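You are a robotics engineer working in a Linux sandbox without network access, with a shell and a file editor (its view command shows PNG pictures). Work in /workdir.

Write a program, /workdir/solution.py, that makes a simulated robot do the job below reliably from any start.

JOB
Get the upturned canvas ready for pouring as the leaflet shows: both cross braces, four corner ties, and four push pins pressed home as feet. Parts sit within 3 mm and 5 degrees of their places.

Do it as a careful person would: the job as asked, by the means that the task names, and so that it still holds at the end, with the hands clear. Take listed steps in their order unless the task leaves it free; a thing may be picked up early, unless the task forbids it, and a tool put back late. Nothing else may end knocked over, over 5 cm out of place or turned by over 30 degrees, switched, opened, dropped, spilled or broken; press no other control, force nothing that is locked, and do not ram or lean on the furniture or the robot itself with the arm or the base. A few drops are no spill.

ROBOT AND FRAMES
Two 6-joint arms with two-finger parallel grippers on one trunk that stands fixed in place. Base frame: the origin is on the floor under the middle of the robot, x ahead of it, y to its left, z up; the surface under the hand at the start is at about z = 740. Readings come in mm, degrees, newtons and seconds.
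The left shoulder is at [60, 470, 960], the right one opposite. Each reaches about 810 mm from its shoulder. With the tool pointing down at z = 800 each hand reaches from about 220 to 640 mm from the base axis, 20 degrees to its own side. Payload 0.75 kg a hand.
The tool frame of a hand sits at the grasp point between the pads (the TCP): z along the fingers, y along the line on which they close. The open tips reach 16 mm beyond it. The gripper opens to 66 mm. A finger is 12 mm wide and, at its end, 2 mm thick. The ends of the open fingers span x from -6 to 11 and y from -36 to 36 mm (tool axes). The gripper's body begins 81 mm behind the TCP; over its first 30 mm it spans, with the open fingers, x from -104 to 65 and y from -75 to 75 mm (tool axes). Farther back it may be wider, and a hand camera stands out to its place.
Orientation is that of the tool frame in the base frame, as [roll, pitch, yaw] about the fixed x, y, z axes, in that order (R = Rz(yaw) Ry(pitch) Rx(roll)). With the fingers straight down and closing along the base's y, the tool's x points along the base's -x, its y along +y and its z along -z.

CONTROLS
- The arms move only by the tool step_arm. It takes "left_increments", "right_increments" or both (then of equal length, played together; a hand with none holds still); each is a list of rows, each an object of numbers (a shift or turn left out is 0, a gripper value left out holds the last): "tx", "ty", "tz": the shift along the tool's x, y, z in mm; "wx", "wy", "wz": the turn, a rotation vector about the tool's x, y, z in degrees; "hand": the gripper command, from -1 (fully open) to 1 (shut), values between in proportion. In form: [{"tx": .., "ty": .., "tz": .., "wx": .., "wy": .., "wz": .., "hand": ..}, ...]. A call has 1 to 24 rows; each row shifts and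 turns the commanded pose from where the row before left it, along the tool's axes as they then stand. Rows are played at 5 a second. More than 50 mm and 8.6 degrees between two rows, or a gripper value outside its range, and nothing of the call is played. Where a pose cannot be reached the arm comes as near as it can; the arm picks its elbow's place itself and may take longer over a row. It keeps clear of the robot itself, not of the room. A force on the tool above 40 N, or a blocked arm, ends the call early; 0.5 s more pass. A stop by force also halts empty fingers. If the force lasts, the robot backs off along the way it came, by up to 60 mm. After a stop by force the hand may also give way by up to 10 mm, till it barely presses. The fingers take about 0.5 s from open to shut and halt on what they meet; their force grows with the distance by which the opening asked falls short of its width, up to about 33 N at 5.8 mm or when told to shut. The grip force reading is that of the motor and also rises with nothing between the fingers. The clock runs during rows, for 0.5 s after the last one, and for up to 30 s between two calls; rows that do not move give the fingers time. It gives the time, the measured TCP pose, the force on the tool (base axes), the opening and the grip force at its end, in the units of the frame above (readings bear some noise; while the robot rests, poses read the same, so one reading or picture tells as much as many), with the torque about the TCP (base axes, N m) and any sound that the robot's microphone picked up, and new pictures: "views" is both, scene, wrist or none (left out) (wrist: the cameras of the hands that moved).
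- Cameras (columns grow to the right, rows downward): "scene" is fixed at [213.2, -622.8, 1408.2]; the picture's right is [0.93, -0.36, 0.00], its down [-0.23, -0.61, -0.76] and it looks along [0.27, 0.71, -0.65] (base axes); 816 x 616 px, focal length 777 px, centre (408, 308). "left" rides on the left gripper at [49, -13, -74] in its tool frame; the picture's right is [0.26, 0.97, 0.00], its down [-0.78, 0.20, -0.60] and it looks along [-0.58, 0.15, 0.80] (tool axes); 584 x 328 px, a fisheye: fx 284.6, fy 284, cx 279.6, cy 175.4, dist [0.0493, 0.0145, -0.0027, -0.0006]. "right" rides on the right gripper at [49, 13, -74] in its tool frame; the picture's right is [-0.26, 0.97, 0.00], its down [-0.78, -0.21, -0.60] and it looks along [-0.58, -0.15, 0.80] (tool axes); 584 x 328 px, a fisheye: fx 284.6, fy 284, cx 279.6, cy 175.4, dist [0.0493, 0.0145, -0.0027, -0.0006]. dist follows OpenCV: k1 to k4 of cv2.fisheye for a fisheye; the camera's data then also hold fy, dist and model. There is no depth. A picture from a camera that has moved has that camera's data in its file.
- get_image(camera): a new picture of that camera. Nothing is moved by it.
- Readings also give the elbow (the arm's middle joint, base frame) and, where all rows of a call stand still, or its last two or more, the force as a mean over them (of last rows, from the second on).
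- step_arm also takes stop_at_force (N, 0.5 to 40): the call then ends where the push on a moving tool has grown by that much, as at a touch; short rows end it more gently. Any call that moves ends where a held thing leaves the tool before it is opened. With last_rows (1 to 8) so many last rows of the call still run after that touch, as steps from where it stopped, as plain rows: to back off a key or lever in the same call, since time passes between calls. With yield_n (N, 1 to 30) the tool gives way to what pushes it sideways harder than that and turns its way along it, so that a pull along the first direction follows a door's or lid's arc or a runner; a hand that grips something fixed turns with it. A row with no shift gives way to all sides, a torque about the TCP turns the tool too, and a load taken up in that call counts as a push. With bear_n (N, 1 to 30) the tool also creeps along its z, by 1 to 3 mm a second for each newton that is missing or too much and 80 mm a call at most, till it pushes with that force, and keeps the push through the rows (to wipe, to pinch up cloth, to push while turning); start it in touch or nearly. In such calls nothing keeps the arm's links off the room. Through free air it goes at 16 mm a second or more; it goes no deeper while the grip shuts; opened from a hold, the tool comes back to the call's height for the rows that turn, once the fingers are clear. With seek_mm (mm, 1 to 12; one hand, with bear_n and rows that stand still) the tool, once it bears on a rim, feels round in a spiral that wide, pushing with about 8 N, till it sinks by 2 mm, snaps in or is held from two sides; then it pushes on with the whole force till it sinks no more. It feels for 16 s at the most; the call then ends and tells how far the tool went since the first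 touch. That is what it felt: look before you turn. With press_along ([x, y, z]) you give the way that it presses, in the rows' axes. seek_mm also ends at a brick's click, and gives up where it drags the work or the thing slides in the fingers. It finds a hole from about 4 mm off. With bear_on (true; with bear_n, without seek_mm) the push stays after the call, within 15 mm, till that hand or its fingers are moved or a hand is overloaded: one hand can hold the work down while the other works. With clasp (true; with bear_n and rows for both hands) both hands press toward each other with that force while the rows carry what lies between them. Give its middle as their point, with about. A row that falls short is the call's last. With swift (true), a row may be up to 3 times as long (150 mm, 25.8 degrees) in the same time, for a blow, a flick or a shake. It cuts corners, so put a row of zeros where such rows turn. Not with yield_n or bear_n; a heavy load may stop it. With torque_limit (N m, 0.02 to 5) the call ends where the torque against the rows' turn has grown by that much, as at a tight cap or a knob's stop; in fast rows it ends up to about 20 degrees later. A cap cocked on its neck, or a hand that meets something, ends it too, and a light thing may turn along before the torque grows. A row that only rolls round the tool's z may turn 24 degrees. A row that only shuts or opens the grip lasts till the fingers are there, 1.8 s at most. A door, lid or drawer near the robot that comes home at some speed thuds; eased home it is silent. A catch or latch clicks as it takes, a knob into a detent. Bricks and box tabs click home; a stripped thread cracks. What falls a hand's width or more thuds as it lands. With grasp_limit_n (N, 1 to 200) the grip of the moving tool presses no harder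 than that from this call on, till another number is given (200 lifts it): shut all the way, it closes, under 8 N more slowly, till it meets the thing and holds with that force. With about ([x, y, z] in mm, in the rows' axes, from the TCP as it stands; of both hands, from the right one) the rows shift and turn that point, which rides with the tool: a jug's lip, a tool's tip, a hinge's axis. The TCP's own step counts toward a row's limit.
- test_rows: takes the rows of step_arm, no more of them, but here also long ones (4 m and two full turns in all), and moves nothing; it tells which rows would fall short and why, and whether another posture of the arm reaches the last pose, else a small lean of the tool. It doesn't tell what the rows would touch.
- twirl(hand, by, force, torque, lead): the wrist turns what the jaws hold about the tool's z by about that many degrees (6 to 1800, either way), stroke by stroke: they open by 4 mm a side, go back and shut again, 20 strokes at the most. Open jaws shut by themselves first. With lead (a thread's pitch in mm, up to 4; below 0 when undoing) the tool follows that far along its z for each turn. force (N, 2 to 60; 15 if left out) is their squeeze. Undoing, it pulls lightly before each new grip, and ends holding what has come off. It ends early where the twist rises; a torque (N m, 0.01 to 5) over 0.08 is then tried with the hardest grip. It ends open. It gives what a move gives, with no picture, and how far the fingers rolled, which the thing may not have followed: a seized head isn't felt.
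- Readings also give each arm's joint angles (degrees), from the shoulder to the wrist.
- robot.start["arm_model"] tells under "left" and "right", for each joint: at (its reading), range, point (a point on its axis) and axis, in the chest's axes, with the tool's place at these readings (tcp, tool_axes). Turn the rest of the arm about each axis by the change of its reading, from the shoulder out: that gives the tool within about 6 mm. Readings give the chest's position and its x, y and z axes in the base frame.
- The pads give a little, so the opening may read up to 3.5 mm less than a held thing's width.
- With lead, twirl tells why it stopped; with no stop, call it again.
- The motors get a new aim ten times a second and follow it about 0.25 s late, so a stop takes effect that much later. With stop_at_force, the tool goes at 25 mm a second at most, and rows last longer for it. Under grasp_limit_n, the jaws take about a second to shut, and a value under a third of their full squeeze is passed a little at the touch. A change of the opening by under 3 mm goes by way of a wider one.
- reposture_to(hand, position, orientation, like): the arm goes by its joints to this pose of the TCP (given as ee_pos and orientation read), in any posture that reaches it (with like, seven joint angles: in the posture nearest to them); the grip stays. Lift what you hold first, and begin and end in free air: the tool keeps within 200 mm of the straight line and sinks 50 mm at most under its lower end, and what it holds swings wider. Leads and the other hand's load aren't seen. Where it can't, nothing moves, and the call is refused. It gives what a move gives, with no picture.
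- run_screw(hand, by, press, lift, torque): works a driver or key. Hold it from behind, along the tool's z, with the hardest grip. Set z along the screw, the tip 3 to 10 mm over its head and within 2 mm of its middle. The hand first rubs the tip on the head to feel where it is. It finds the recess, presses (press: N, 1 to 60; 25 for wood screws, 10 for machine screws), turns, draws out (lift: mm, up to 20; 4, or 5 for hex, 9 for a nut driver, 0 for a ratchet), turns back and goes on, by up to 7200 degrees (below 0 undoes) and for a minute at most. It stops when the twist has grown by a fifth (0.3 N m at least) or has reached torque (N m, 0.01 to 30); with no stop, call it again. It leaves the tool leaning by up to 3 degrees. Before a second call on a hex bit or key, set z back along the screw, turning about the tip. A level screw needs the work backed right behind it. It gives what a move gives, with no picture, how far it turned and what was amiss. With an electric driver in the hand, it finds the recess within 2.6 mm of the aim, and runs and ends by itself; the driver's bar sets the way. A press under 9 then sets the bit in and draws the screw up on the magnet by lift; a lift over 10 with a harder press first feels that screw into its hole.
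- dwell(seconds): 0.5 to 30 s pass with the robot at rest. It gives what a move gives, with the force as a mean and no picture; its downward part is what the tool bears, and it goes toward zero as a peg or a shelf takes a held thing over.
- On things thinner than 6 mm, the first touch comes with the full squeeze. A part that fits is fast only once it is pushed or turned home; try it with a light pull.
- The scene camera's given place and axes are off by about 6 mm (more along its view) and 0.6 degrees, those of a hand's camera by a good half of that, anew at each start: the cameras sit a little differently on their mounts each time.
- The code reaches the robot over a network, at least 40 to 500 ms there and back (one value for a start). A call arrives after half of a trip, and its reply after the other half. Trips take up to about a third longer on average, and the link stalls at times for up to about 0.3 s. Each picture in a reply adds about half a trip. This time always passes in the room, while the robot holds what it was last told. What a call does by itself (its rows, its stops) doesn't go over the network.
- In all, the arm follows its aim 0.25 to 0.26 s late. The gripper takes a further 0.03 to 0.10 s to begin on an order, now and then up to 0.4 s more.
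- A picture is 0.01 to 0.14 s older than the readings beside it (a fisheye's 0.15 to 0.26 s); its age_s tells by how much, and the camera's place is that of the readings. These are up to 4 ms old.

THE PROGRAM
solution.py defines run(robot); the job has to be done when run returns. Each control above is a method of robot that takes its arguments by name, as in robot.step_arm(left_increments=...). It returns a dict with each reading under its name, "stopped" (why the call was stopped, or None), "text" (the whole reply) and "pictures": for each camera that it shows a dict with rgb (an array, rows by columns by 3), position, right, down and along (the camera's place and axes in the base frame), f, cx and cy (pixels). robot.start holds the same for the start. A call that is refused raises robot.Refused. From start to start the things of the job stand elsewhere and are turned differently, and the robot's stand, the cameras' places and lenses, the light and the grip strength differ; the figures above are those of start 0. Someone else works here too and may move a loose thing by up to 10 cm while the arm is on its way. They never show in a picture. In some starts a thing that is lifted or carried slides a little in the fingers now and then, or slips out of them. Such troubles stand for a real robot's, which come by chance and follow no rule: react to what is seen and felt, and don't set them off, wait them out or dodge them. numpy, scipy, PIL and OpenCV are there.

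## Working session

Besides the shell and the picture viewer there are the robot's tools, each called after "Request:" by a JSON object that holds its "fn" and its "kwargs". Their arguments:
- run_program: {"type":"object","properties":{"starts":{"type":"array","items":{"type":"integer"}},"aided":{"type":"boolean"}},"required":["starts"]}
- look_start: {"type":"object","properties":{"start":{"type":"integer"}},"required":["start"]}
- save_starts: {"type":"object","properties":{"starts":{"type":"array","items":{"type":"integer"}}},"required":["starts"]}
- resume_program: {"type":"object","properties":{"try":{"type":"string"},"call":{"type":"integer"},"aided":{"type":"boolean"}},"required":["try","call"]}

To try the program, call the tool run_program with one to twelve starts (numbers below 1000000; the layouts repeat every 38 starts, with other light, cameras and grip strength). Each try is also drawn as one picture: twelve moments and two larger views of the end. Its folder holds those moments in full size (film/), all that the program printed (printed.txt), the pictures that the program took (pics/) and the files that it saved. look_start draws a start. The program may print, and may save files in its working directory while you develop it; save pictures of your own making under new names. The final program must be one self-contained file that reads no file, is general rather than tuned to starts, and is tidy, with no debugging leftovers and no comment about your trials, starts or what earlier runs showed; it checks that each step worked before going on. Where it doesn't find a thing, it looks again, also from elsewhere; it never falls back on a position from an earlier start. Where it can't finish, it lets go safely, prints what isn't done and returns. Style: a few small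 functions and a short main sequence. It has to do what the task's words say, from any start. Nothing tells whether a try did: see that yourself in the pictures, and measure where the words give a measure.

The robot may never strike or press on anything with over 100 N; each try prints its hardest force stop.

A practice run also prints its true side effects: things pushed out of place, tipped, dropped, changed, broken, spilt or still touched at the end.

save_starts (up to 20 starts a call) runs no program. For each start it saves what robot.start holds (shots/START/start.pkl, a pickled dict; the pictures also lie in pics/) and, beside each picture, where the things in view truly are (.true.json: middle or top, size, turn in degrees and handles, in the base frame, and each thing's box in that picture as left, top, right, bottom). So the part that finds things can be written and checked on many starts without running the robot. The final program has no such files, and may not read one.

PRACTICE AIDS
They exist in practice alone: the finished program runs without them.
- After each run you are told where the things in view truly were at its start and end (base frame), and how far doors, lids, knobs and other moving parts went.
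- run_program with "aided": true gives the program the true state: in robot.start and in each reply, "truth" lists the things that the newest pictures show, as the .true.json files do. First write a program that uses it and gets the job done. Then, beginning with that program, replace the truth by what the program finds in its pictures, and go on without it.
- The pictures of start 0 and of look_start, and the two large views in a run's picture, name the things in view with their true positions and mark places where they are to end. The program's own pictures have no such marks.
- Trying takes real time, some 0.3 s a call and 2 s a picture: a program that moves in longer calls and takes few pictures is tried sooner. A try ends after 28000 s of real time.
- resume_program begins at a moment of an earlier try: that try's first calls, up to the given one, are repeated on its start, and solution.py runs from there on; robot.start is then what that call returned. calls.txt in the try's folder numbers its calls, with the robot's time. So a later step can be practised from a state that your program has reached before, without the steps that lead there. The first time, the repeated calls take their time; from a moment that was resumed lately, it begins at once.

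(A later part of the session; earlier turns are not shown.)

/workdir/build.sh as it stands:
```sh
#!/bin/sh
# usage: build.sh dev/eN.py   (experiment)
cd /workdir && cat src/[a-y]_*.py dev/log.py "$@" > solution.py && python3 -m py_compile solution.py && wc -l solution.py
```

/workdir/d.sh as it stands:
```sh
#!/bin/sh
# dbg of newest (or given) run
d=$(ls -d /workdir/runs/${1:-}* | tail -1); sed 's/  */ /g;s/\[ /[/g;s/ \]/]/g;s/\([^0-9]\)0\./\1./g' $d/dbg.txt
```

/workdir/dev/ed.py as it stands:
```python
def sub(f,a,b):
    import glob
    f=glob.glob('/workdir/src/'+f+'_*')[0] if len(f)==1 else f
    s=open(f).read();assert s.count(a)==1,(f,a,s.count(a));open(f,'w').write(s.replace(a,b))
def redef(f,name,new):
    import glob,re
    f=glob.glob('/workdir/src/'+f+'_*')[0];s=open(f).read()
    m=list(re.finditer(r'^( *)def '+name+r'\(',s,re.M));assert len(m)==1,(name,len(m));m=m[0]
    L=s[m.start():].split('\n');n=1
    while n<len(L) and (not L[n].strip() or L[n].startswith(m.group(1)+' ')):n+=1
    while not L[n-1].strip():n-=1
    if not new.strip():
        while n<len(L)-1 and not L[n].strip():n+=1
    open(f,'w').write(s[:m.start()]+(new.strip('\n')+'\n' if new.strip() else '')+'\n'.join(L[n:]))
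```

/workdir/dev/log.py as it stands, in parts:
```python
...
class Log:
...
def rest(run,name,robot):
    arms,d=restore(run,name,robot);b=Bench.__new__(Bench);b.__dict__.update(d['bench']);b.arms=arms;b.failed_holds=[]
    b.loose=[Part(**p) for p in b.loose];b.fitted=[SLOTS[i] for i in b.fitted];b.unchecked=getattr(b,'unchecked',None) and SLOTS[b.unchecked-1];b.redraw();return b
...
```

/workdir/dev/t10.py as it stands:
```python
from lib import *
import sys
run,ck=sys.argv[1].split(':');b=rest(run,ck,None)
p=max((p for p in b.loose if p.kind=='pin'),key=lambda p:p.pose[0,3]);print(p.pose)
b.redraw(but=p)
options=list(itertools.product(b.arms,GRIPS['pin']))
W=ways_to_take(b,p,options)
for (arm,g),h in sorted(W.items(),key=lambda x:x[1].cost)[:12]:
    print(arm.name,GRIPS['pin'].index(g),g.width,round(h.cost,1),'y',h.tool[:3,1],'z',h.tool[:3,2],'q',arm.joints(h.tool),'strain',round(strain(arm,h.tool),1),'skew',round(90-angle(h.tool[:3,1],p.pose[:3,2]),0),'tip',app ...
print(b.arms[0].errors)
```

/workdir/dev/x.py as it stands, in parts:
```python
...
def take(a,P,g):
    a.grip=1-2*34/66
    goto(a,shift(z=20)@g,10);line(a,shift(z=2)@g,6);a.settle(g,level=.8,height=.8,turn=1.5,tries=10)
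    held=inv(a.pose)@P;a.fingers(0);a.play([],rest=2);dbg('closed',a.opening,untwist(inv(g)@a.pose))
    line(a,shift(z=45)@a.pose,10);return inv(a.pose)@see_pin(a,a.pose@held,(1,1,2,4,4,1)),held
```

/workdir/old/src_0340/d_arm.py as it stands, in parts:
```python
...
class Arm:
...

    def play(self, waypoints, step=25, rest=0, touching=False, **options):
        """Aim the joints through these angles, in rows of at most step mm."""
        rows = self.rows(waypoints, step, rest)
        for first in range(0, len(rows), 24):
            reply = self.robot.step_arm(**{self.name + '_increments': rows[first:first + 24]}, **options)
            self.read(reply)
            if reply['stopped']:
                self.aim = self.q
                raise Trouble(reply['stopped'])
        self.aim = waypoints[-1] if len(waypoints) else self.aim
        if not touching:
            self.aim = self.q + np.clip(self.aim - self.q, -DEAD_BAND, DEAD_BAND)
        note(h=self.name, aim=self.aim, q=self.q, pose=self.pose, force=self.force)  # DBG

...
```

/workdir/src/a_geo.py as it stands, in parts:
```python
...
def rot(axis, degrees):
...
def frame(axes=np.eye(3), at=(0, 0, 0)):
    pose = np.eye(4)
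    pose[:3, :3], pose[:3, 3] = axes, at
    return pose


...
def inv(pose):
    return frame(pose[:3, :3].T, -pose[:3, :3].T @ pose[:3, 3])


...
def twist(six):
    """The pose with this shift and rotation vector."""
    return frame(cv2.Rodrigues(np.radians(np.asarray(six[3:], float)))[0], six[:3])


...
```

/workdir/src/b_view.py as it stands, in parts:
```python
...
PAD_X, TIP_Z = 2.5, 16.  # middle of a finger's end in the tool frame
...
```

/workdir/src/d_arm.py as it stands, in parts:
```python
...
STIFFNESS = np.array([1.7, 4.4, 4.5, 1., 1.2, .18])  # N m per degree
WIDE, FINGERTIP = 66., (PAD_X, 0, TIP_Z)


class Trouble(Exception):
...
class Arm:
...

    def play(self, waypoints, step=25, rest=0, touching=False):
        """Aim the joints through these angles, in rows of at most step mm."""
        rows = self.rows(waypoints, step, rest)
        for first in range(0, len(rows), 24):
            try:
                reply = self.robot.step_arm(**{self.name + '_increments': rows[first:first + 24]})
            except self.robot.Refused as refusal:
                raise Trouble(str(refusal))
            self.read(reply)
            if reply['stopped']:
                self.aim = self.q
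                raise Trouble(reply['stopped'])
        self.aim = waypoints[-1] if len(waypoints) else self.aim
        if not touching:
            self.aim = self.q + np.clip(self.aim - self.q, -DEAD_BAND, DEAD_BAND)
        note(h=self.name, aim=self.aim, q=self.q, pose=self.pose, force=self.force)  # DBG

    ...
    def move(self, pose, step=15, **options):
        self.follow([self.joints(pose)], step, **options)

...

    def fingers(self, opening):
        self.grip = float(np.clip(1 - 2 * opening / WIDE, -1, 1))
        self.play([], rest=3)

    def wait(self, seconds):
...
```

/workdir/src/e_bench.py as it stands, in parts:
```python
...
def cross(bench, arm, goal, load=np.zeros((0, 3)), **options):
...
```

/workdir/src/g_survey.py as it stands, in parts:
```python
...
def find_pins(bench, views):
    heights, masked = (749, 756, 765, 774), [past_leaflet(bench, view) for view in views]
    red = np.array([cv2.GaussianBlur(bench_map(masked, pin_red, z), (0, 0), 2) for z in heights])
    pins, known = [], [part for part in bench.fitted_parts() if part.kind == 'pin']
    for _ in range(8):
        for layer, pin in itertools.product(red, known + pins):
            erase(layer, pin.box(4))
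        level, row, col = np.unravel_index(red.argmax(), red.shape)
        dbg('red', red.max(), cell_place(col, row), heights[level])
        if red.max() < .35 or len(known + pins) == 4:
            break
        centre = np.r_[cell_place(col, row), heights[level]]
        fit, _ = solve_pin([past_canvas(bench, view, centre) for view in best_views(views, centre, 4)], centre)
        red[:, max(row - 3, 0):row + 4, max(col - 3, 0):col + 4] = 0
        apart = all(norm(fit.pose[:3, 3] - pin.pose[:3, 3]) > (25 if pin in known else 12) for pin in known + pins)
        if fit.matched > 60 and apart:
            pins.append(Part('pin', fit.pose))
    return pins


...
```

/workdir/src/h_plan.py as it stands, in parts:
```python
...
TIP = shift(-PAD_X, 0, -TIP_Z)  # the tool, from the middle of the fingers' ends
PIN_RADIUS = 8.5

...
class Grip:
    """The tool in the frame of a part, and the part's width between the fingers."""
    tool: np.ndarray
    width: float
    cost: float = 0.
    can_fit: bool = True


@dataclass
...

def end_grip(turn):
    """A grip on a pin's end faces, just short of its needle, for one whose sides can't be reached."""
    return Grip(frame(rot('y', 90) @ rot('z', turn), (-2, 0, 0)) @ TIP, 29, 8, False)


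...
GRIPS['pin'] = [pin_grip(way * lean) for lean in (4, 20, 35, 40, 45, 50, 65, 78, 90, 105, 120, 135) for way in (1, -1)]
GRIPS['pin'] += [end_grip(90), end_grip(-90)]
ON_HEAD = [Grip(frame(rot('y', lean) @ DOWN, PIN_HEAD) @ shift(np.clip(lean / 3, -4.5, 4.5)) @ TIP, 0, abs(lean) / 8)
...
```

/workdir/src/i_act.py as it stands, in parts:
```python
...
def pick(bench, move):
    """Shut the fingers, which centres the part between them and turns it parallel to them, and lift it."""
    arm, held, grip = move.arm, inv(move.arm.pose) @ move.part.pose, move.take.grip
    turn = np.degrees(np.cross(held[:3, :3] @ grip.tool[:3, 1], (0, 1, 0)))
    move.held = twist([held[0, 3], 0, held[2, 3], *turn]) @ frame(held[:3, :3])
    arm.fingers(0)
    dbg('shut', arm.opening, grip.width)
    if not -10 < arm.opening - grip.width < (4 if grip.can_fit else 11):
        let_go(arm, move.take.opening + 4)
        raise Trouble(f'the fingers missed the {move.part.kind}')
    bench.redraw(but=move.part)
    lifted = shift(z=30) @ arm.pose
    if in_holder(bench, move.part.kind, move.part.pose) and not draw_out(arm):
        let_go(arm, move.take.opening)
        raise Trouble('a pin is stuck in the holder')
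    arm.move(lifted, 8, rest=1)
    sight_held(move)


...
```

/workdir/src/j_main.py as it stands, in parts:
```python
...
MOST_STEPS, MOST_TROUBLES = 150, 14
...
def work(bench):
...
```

```bash
cd /workdir/dev && python3 - <<'E'
from ed import *
sub('d','def play(self, waypoints, step=25, rest=0, touching=False):','def play(self, waypoints, step=25, rest=0, touching=False, **options):')
sub('d',"rows[first:first + 24]})","rows[first:first + 24]}, **options)")
sub('d','''    def fingers(self, opening):
        self.grip = float(np.clip(1 - 2 * opening / WIDE, -1, 1))
        self.play([], rest=3)
''','''    def fingers(self, opening, gently=False):
        self.grip = float(np.clip(1 - 2 * opening / WIDE, -1, 1))
        self.play([], rest=8 if gently else 3, grasp_limit_n=LIGHT_SQUEEZE if gently else FULL_SQUEEZE)
''')
sub('d','''WIDE, FINGERTIP = 66., (PAD_X, 0, TIP_Z)
''','''WIDE, FINGERTIP = 66., (PAD_X, 0, TIP_Z)
LIGHT_SQUEEZE, FULL_SQUEEZE = 6, 200  # N
''')
redef('h','end_grip','''def end_grip(turn):
    """A grip on a pin's ends, for one whose sides can't be reached. A hard squeeze would shoot it away."""
    return Grip(frame(rot('y', 90) @ rot('z', turn), (0, 0, -3)) @ TIP, 36, 8, can_fit=False, gentle=True)
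''')
sub('h','''    can_fit: bool = True
''','''    can_fit: bool = True
    gentle: bool = False
''')
sub('h','PIN_RADIUS = 8.5','PIN_RADIUS, PIN_LENGTH = 8.5, 29.')
sub('i','''    """Shut the fingers, which centres the part between them and turns it parallel to them, and lift it."""
    arm, held, grip = move.arm, inv(move.arm.pose) @ move.part.pose, move.take.grip
    turn = np.degrees(np.cross(held[:3, :3] @ grip.tool[:3, 1], (0, 1, 0)))
    move.held = twist([held[0, 3], 0, held[2, 3], *turn]) @ frame(held[:3, :3])
    arm.fingers(0)
''','''    """Shut the fingers and lift the part. They centre it and, unless it jams crosswise, turn it parallel to them."""
    arm, held, grip = move.arm, inv(move.arm.pose) @ move.part.pose, move.take.grip
    move.held = held
    arm.fingers(0, grip.gentle)
    turn = np.degrees(np.cross(held[:3, :3] @ grip.tool[:3, 1], (0, 1, 0))) * (arm.opening < PIN_LENGTH + 1.5)
    move.held = twist([held[0, 3], 0, held[2, 3], *turn]) @ frame(held[:3, :3])
''')
sub('i','if not -10 < arm.opening - grip.width <','if not -11 < arm.opening - grip.width <')
sub('g','if fit.matched > 60 and apart:','if fit.matched > 60 and fit.share > .3 and apart:')
E
cd .. && ./build.sh; cd dev; for a in 038_start63:6_364 038_start56:9_805 038_start56:9_852 038_start56:9_941 038_start44:9_653; do python3 t10.py $a | grep -E "^(left|right)" | head -2| sed 's/  */ /g'; done; cat t6.py; grep -h "s pin \[" ../runs/03[158]*/dbg.txt | sed 's/.*\] \[\([^]]*\)\] \([0-9]*\) \[[^]]*\]$/\1 \2/' | awk '{m=($1>$2)?$1:$2; if(m*$3>60 && m<.55)print m,$3}' | sort -n | tr '\n' ';'
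```

```text
1767 solution.py
left 24 36 17.1 y [ 0.26 0.97 -0.02] z [ 0.39 -0.12 -0.91] q [-38.43 46.49 78.85 15.74 33.58 -32.13] strain 0.2 skew 64.0 tip [538.04 136.01 748.99] 50
left 25 36 17.2 y [-0.26 -0.97 0.02] z [ 0.39 -0.12 -0.91] q [-38.64 46.04 80.25 16.27 32.7 147.11] strain 0.3 skew -64.0 tip [538.04 136.01 748.99] 50
left 24 36 8.5 y [0.19 0.98 0.02] z [ 0.34 -0.05 -0.94] q [-38.04 48.75 73.08 14.94 42.01 -33.37] strain 0.0 skew 76.0 tip [542.1 143.72 748.45] 54
left 25 36 8.5 y [-0.19 -0.98 -0.02] z [ 0.34 -0.05 -0.94] q [-38.27 48.18 74.62 15.32 41.11 145.98] strain 0.0 skew -76.0 tip [542.1 143.72 748.45] 54
left 24 36 10.1 y [ 0.26 0.96 -0.01] z [ 0.33 -0.1 -0.94] q [-37.13 47.52 75.56 11.2 39.1 -26.36] strain 0.0 skew 76.0 tip [539.3 144.17 748.53] 47
left 25 36 10.1 y [-0.26 -0.96 0.01] z [ 0.33 -0.1 -0.94] q [-37.33 46.96 77.1 11.53 38.17 153.1 ] strain 0.0 skew -76.0 tip [539.3 144.17 748.53] 47
left 24 36 4.0 y [0.8 0.6 0. ] z [ 0.43 -0.56 -0.71] q [ -8.64 58.25 64.83 -54.69 38.51 84.55] strain 0.0 skew 90.0 tip [685.02 274.46 748.49] 51
left 25 36 4.0 y [-0.8 -0.6 -0. ] z [ 0.43 -0.56 -0.71] q [ -8.37 58.22 65.71 -55.67 38.25 -93.99] strain 0.0 skew -90.0 tip [685.02 274.46 748.49] 51
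from sv import *
import lib,time
b=rest('017_start22','cal',None)
b.failed_grips=[];b.unchecked=None
for a in b.arms:a.errors*=0
for s in map(int,sys.argv[1:]):
    T=tlay.things(s);g=lambda n:[t for t in T if n in t['name']];rs=np.random.RandomState(s)
    B=g('board')[0];C=g('canvas')[0];L=g('leaflet')
    b.board=flat(*B['centre'][:2],743,0);b.canvas=flat(*C['centre'][:2],764,(C['yaw']+45)%90-45)
    L=L[0]['centre'] if L else np.add(B['centre'],[258,0,0]);b.leaflet=frame(rot('y',-61),[L[0]-99,L[1],740])@shift(152)
    b.fitted=[];b.loose=[Part('lower brace' if t['tilt']<90 else 'upper brace',flat(*t['centre'],t['yaw'])) for t in g('brace')]+[Part('tie',flat(*t['centre'],t['yaw'])@shift(z=.5)) for t in g('tie')]
    b.loose+=[Part('pin',pin_pose(t['centre'],t['yaw']+rs.choice([-90,90]),t['tilt'])) for t in g('pin')]
    for p in b.loose:
        if p.kind=='pin' and abs(p.pose[2,2])>.5:p.pose=p.pose@shift(z=4.5)
    o=f'{s}: ';t0=time.time()
    for slot in SLOTS:
        for k in range(3):
            try:m=plan(b,slot)
            except Trouble:o+=f'FAIL{[p.pose[:3,3].round().tolist() for p in b.loose if p.kind==slot.kind]} ';break
            o+=f"{m.arm.name[0]}{angle(m.take.tool[:3,2],-UP):.0f}/{angle(m.put.tool[:3,2],-UP):.0f}:{m.cost:.0f}"+(' ' if m.final else f"@{m.put.part[2,3]-700:.0f}>")
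            if m.final:b.loose.remove(m.part);break
            m.part.pose=m.put.part
        b.fitted.append(slot)
    print(o,f'{time.time()-t0:.0f}s',flush=True)
0.22 296;0.22 366;0.22 394;0.24 254;0.27 229;0.37 236;0.41 226;0.48 197;0.49 124;0.49 178;0.51 216;
```

```bash
cd /workdir/dev && python3 - <<'E'
from ed import *
redef('h','end_grip','''def end_grips(turn):
    """Grips on a pin's ends, round its needle or just short of it. A hard squeeze there would shoot it away."""
    return [Grip(frame(rot('y', 90) @ rot('z', turn), at) @ TIP, width, cost, can_fit=False, gentle=True)
            for at, width, cost in (((0, 0, -3), 36, 8), ((-2, 0, 0), PIN_LENGTH, 12))]
''')
sub('h',"[end_grip(90), end_grip(-90)]","end_grips(90) + end_grips(-90)")
E
cd .. && ./build.sh; cd dev; for a in 038_start63:6_364 ; do python3 t10.py $a | grep -E "^(left|right)" | head -2| sed 's/  */ /g'; done; cat > e35.py <<'E'
def run(robot):
    global MOST_STEPS
    robot=Log(robot)
    bench=rest('038_start63','6_364',robot);MOST_STEPS=7
    work(bench)
E
cd ..; ./build.sh dev/e35.py
```

```text
1768 solution.py
left 27 29.0 31.2 y [-0.26 -0.97 0.01] z [ 0.61 -0.17 -0.78] q [-40.33 68.17 40.38 24.96 38.77 138.37] strain 9.4 skew -70.0 tip [634.91 59.6 753.09] 42.0
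left 25 29.0 34.6 y [ 0.36 0.93 -0.01] z [ 0.58 -0.23 -0.78] q [-38.87 67.11 41.57 18.34 36.06 -30.56] strain 7.9 skew 64.0 tip [634.95 59.73 754.91] 50.0
1773 solution.py
```

Request:
{"fn": "resume_program", "kwargs": {"try": "038_start63", "call": 364, "aided": true}}

```text
start 63: the program ran to its end; ended at 881 s after 144 calls; force stops 0; side effects: none; picture: runs/040_start63/film.png
truly, at the start (base frame, mm): upturned canvas middle [485.0, -48.0, 759.0], turned -90.0 degrees; cross brace middle [485.0, 98.0, 751.0], turned -180.0 degrees; cross brace middle [485.0, 146.0, 751.0], turned -180.0 degrees; corner tie middle [407.0, -246.0, 750.0], turned -87.0 degrees; corner tie middle [361.0, -259.0, 750.0], turned 85.0 degrees; corner tie middle [511.0, -246.0, 750.0], turned -89.0 degrees; corner tie middle [596.0, -244.0, 750.0], turned 89.0 degrees; red push pin middle [359.0, 163.0, 755.0], turned 9.0 degrees; red push pin middle [338.0, -55.0, 749.0], turned 6.0 degrees; red push pin middle [636.0, 49.0, 749.0], turned 7.0 degrees; red push pin middle [362.0, 211.0, 755.0], turned -103.0 degrees; prep board middle [485.0, -48.0, 748.0], turned -90.0 degrees; purple t-shirt middle [449.0, -447.0, 761.0], its own corners (two of the hem, then the upper outer ends) [[406.0, -455.0, 745.0], [392.0, -428.0, 742.0], [435.0, -492.0, 741.0], [392.0, -374.0, 741.0]], the middle of its top edge [488.0, -458.0, 746.0], 27% lying open; leaflet middle [743.0, -76.0, 873.0], turned -90.0 degrees; yellow t-shirt middle [462.0, 330.0, 763.0], its own corners (two of the hem, then the upper outer ends) [[371.0, 339.0, 742.0], [420.0, 261.0, 755.0], [487.0, 229.0, 751.0], [460.0, 437.0, 741.0]], the middle of its top edge [553.0, 266.0, 754.0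], 24% lying open
truly, at the end (base frame, mm): upturned canvas middle [488.0, -48.0, 759.0], turned -90.0 degrees; cross brace middle [488.0, -48.0, 760.0], turned 90.0 degrees; cross brace middle [488.0, -48.0, 760.0], turned -180.0 degrees; corner tie middle [554.0, -113.0, 769.0], turned 45.0 degrees; corner tie middle [553.0, 18.0, 769.0], turned 135.0 degrees; corner tie middle [423.0, -114.0, 769.0], turned -45.0 degrees; corner tie middle [422.0, 18.0, 769.0], turned 45.0 degrees; red push pin middle [580.0, -139.0, 775.0], turned 32.0 degrees; red push pin middle [338.0, -55.0, 749.0], turned 6.0 degrees; red push pin middle [579.0, 45.0, 775.0], turned -173.0 degrees; red push pin middle [362.0, 211.0, 755.0], turned -103.0 degrees; prep board middle [485.0, -48.0, 748.0], turned -90.0 degrees; leaflet middle [743.0, -76.0, 873.0], turned -90.0 degrees; yellow t-shirt middle [462.0, 330.0, 763.0], its own corners (two of the hem, then the upper outer ends) [[371.0, 339.0, 742.0], [420.0, 261.0, 755.0], [487.0, 229.0, 751.0], [460.0, 437.0, 741.0]], the middle of its top edge [553.0, 266.0, 754.0], 24% lying open; folded teal t-shirt middle [700.0, -429.0, 770.0], turned -89.0 degrees; folded teal t-shirt middle [706.0, -424.0, 750.0], turned -91.0 degrees
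```

```bash
cd /workdir; ./d.sh 040 | grep -E "PLAN|TROUBLE|shut| at |held|sight|MISS|firm|CHECK" | cut -c1-130
```

```text
364 619s PLAN pin left False 44.75 [636.12 59.26 748.5] [447.95 132.36 754.5] 39.01 .0
366 634s sight pin 92 .98 [1.6 1.09 .21 -.83 .07 -.]
374 644s sight pin 87 .93 [.15 .31 -.73 -.56 2.62 -.03]
377 647s at [.87 -.56 .6 -.26] [-5.4 6.4 4.2]
378 650s shut 29.2 29.0
380 652s held 29.2 96 1.0 [-2.3 2.06 -.56 -1.07 -3.48 -.01]
382 658s held 29.2 93 .99 [-1.7 -.79 .46 -1. 1.74 .01]
390 668s PLAN pin left True 1.58 [446.49 133.18 754.5] [580.28 49.68 778.74] 40.0 49.96
392 674s sight pin 92 1.0 [-.26 2.64 1.22 2.23 -.42 .02]
395 676s sight pin 78 .97 [-.18 -.81 -.21 .07 -.64 -.]
399 680s at [.12 -.17 -.85 -.04] [-1.2 .1 1.5]
400 682s shut 12.8 18
402 684s held 12.8 53 .83 [-.37 .35 -2.01 1.19 4.35 -.01]
402 684s firm 12.8 46.17
404 690s held 12.4 48 .73 [-.2 -.16 .88 -.85 -.28 .]
404 690s firm 12.4 46.43
411 697s held 12.2 51 .77 [-.12 -.02 .18 -.26 .15 -.]
429 736s CHECK pin 158 .98 [-.18 -.1 .61 .62 -.33 1.81] TRUE [-1. 1. .] t1
429 736s PLAN pin left False 9.82 [357.27 171.26 753.6] [378.57 96.15 754.5] .2 .0
436 770s PLAN pin left False 10.75 [357.08 170.78 752.88] [378.57 96.15 754.5] 15.06 .0
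438 782s sight pin 100 1.0 [1.4 .54 .41 .06 1.86 .02]
441 784s sight pin 95 .94 [.66 -.19 -.28 .06 1.02 .]
446 789s at [.6 -.31 -.11 .19] [-1.5 2.1 2.2]
447 790s shut 11.0 18
449 793s held 11.0 84 .82 [-.71 -.11 .34 -.73 -2.57 .]
452 800s held 11.0 89 .87 [-.15 .07 -.14 -.03 -.05 .]
459 809s PLAN pin right True 2.21 [378.83 95.55 754.5] [582.53 -133.77 778.65] 40.0 49.93
462 819s sight pin 77 .96 [.14 .15 -.65 -.57 -.07 -.]
466 823s sight pin 75 .96 [-.2 -.05 -.2 -.01 -.17 -.]
470 827s at [.53 .13 1.07 .2] [-1.5 -2.2 2.3]
471 828s shut 12.4 18
473 830s held 12.4 56 .74 [-1.02 .03 -1.69 .52 -1.99 .]
473 830s firm 12.4 52.08
476 838s held 12.4 52 .68 [.19 .07 .58 -.08 .2 -.]
476 838s firm 12.4 51.88
487 848s held 12.2 53 .7 [-.21 -.08 -.19 .14 -.27 -.]
508 881s CHECK pin 161 .93 [.19 .16 .19 -.4 .58 -.05] TRUE [-. 1. .] t1
```

```bash
cd /workdir && ./build.sh && rm -rf old/src_041 && cp -r src old/src_041
grep "s pin \[" runs/03[158]*/dbg.txt | grep -E "\] \[0\.[12][0-9]? +0\.[012][0-9]? *\] [23]" | sed 's/  */ /g' | cut -c1-110
```

```text
1768 solution.py
runs/031_start25/dbg.txt:643 1193s pin [394.78 54.14 772.88] [0.09 0.61 0.78] [0.21 0.24] 254 [0.32 0.4 ]
runs/035_start37/dbg.txt:731 1270s pin [630.8 175.34 775.08] [-0.93 -0.15 0.33] [0.13 0.13] 323 [0.21 0.29]
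runs/035_start37/dbg.txt:883 1575s pin [394.4 33.74 755.81] [-0.08 0.34 0.94] [0.25 0.27] 229 [0.52 0.46]
runs/035_start37/dbg.txt:907 1632s pin [613.06 21.21 754.5 ] [ 0.02 -0.14 0.99] [0.22 0.21] 296 [0.33 0.33]
runs/038_start63/dbg.txt:419 721s pin [633.89 38.69 765.15] [0.69 0.72 0.12] [0.22 0.21] 394 [0.41 0.31]
runs/038_start63/dbg.txt:776 1523s pin [631.84 40.45 770.79] [0.26 0.81 0.52] [0.21 0.22] 366 [0.32 0.33]
```

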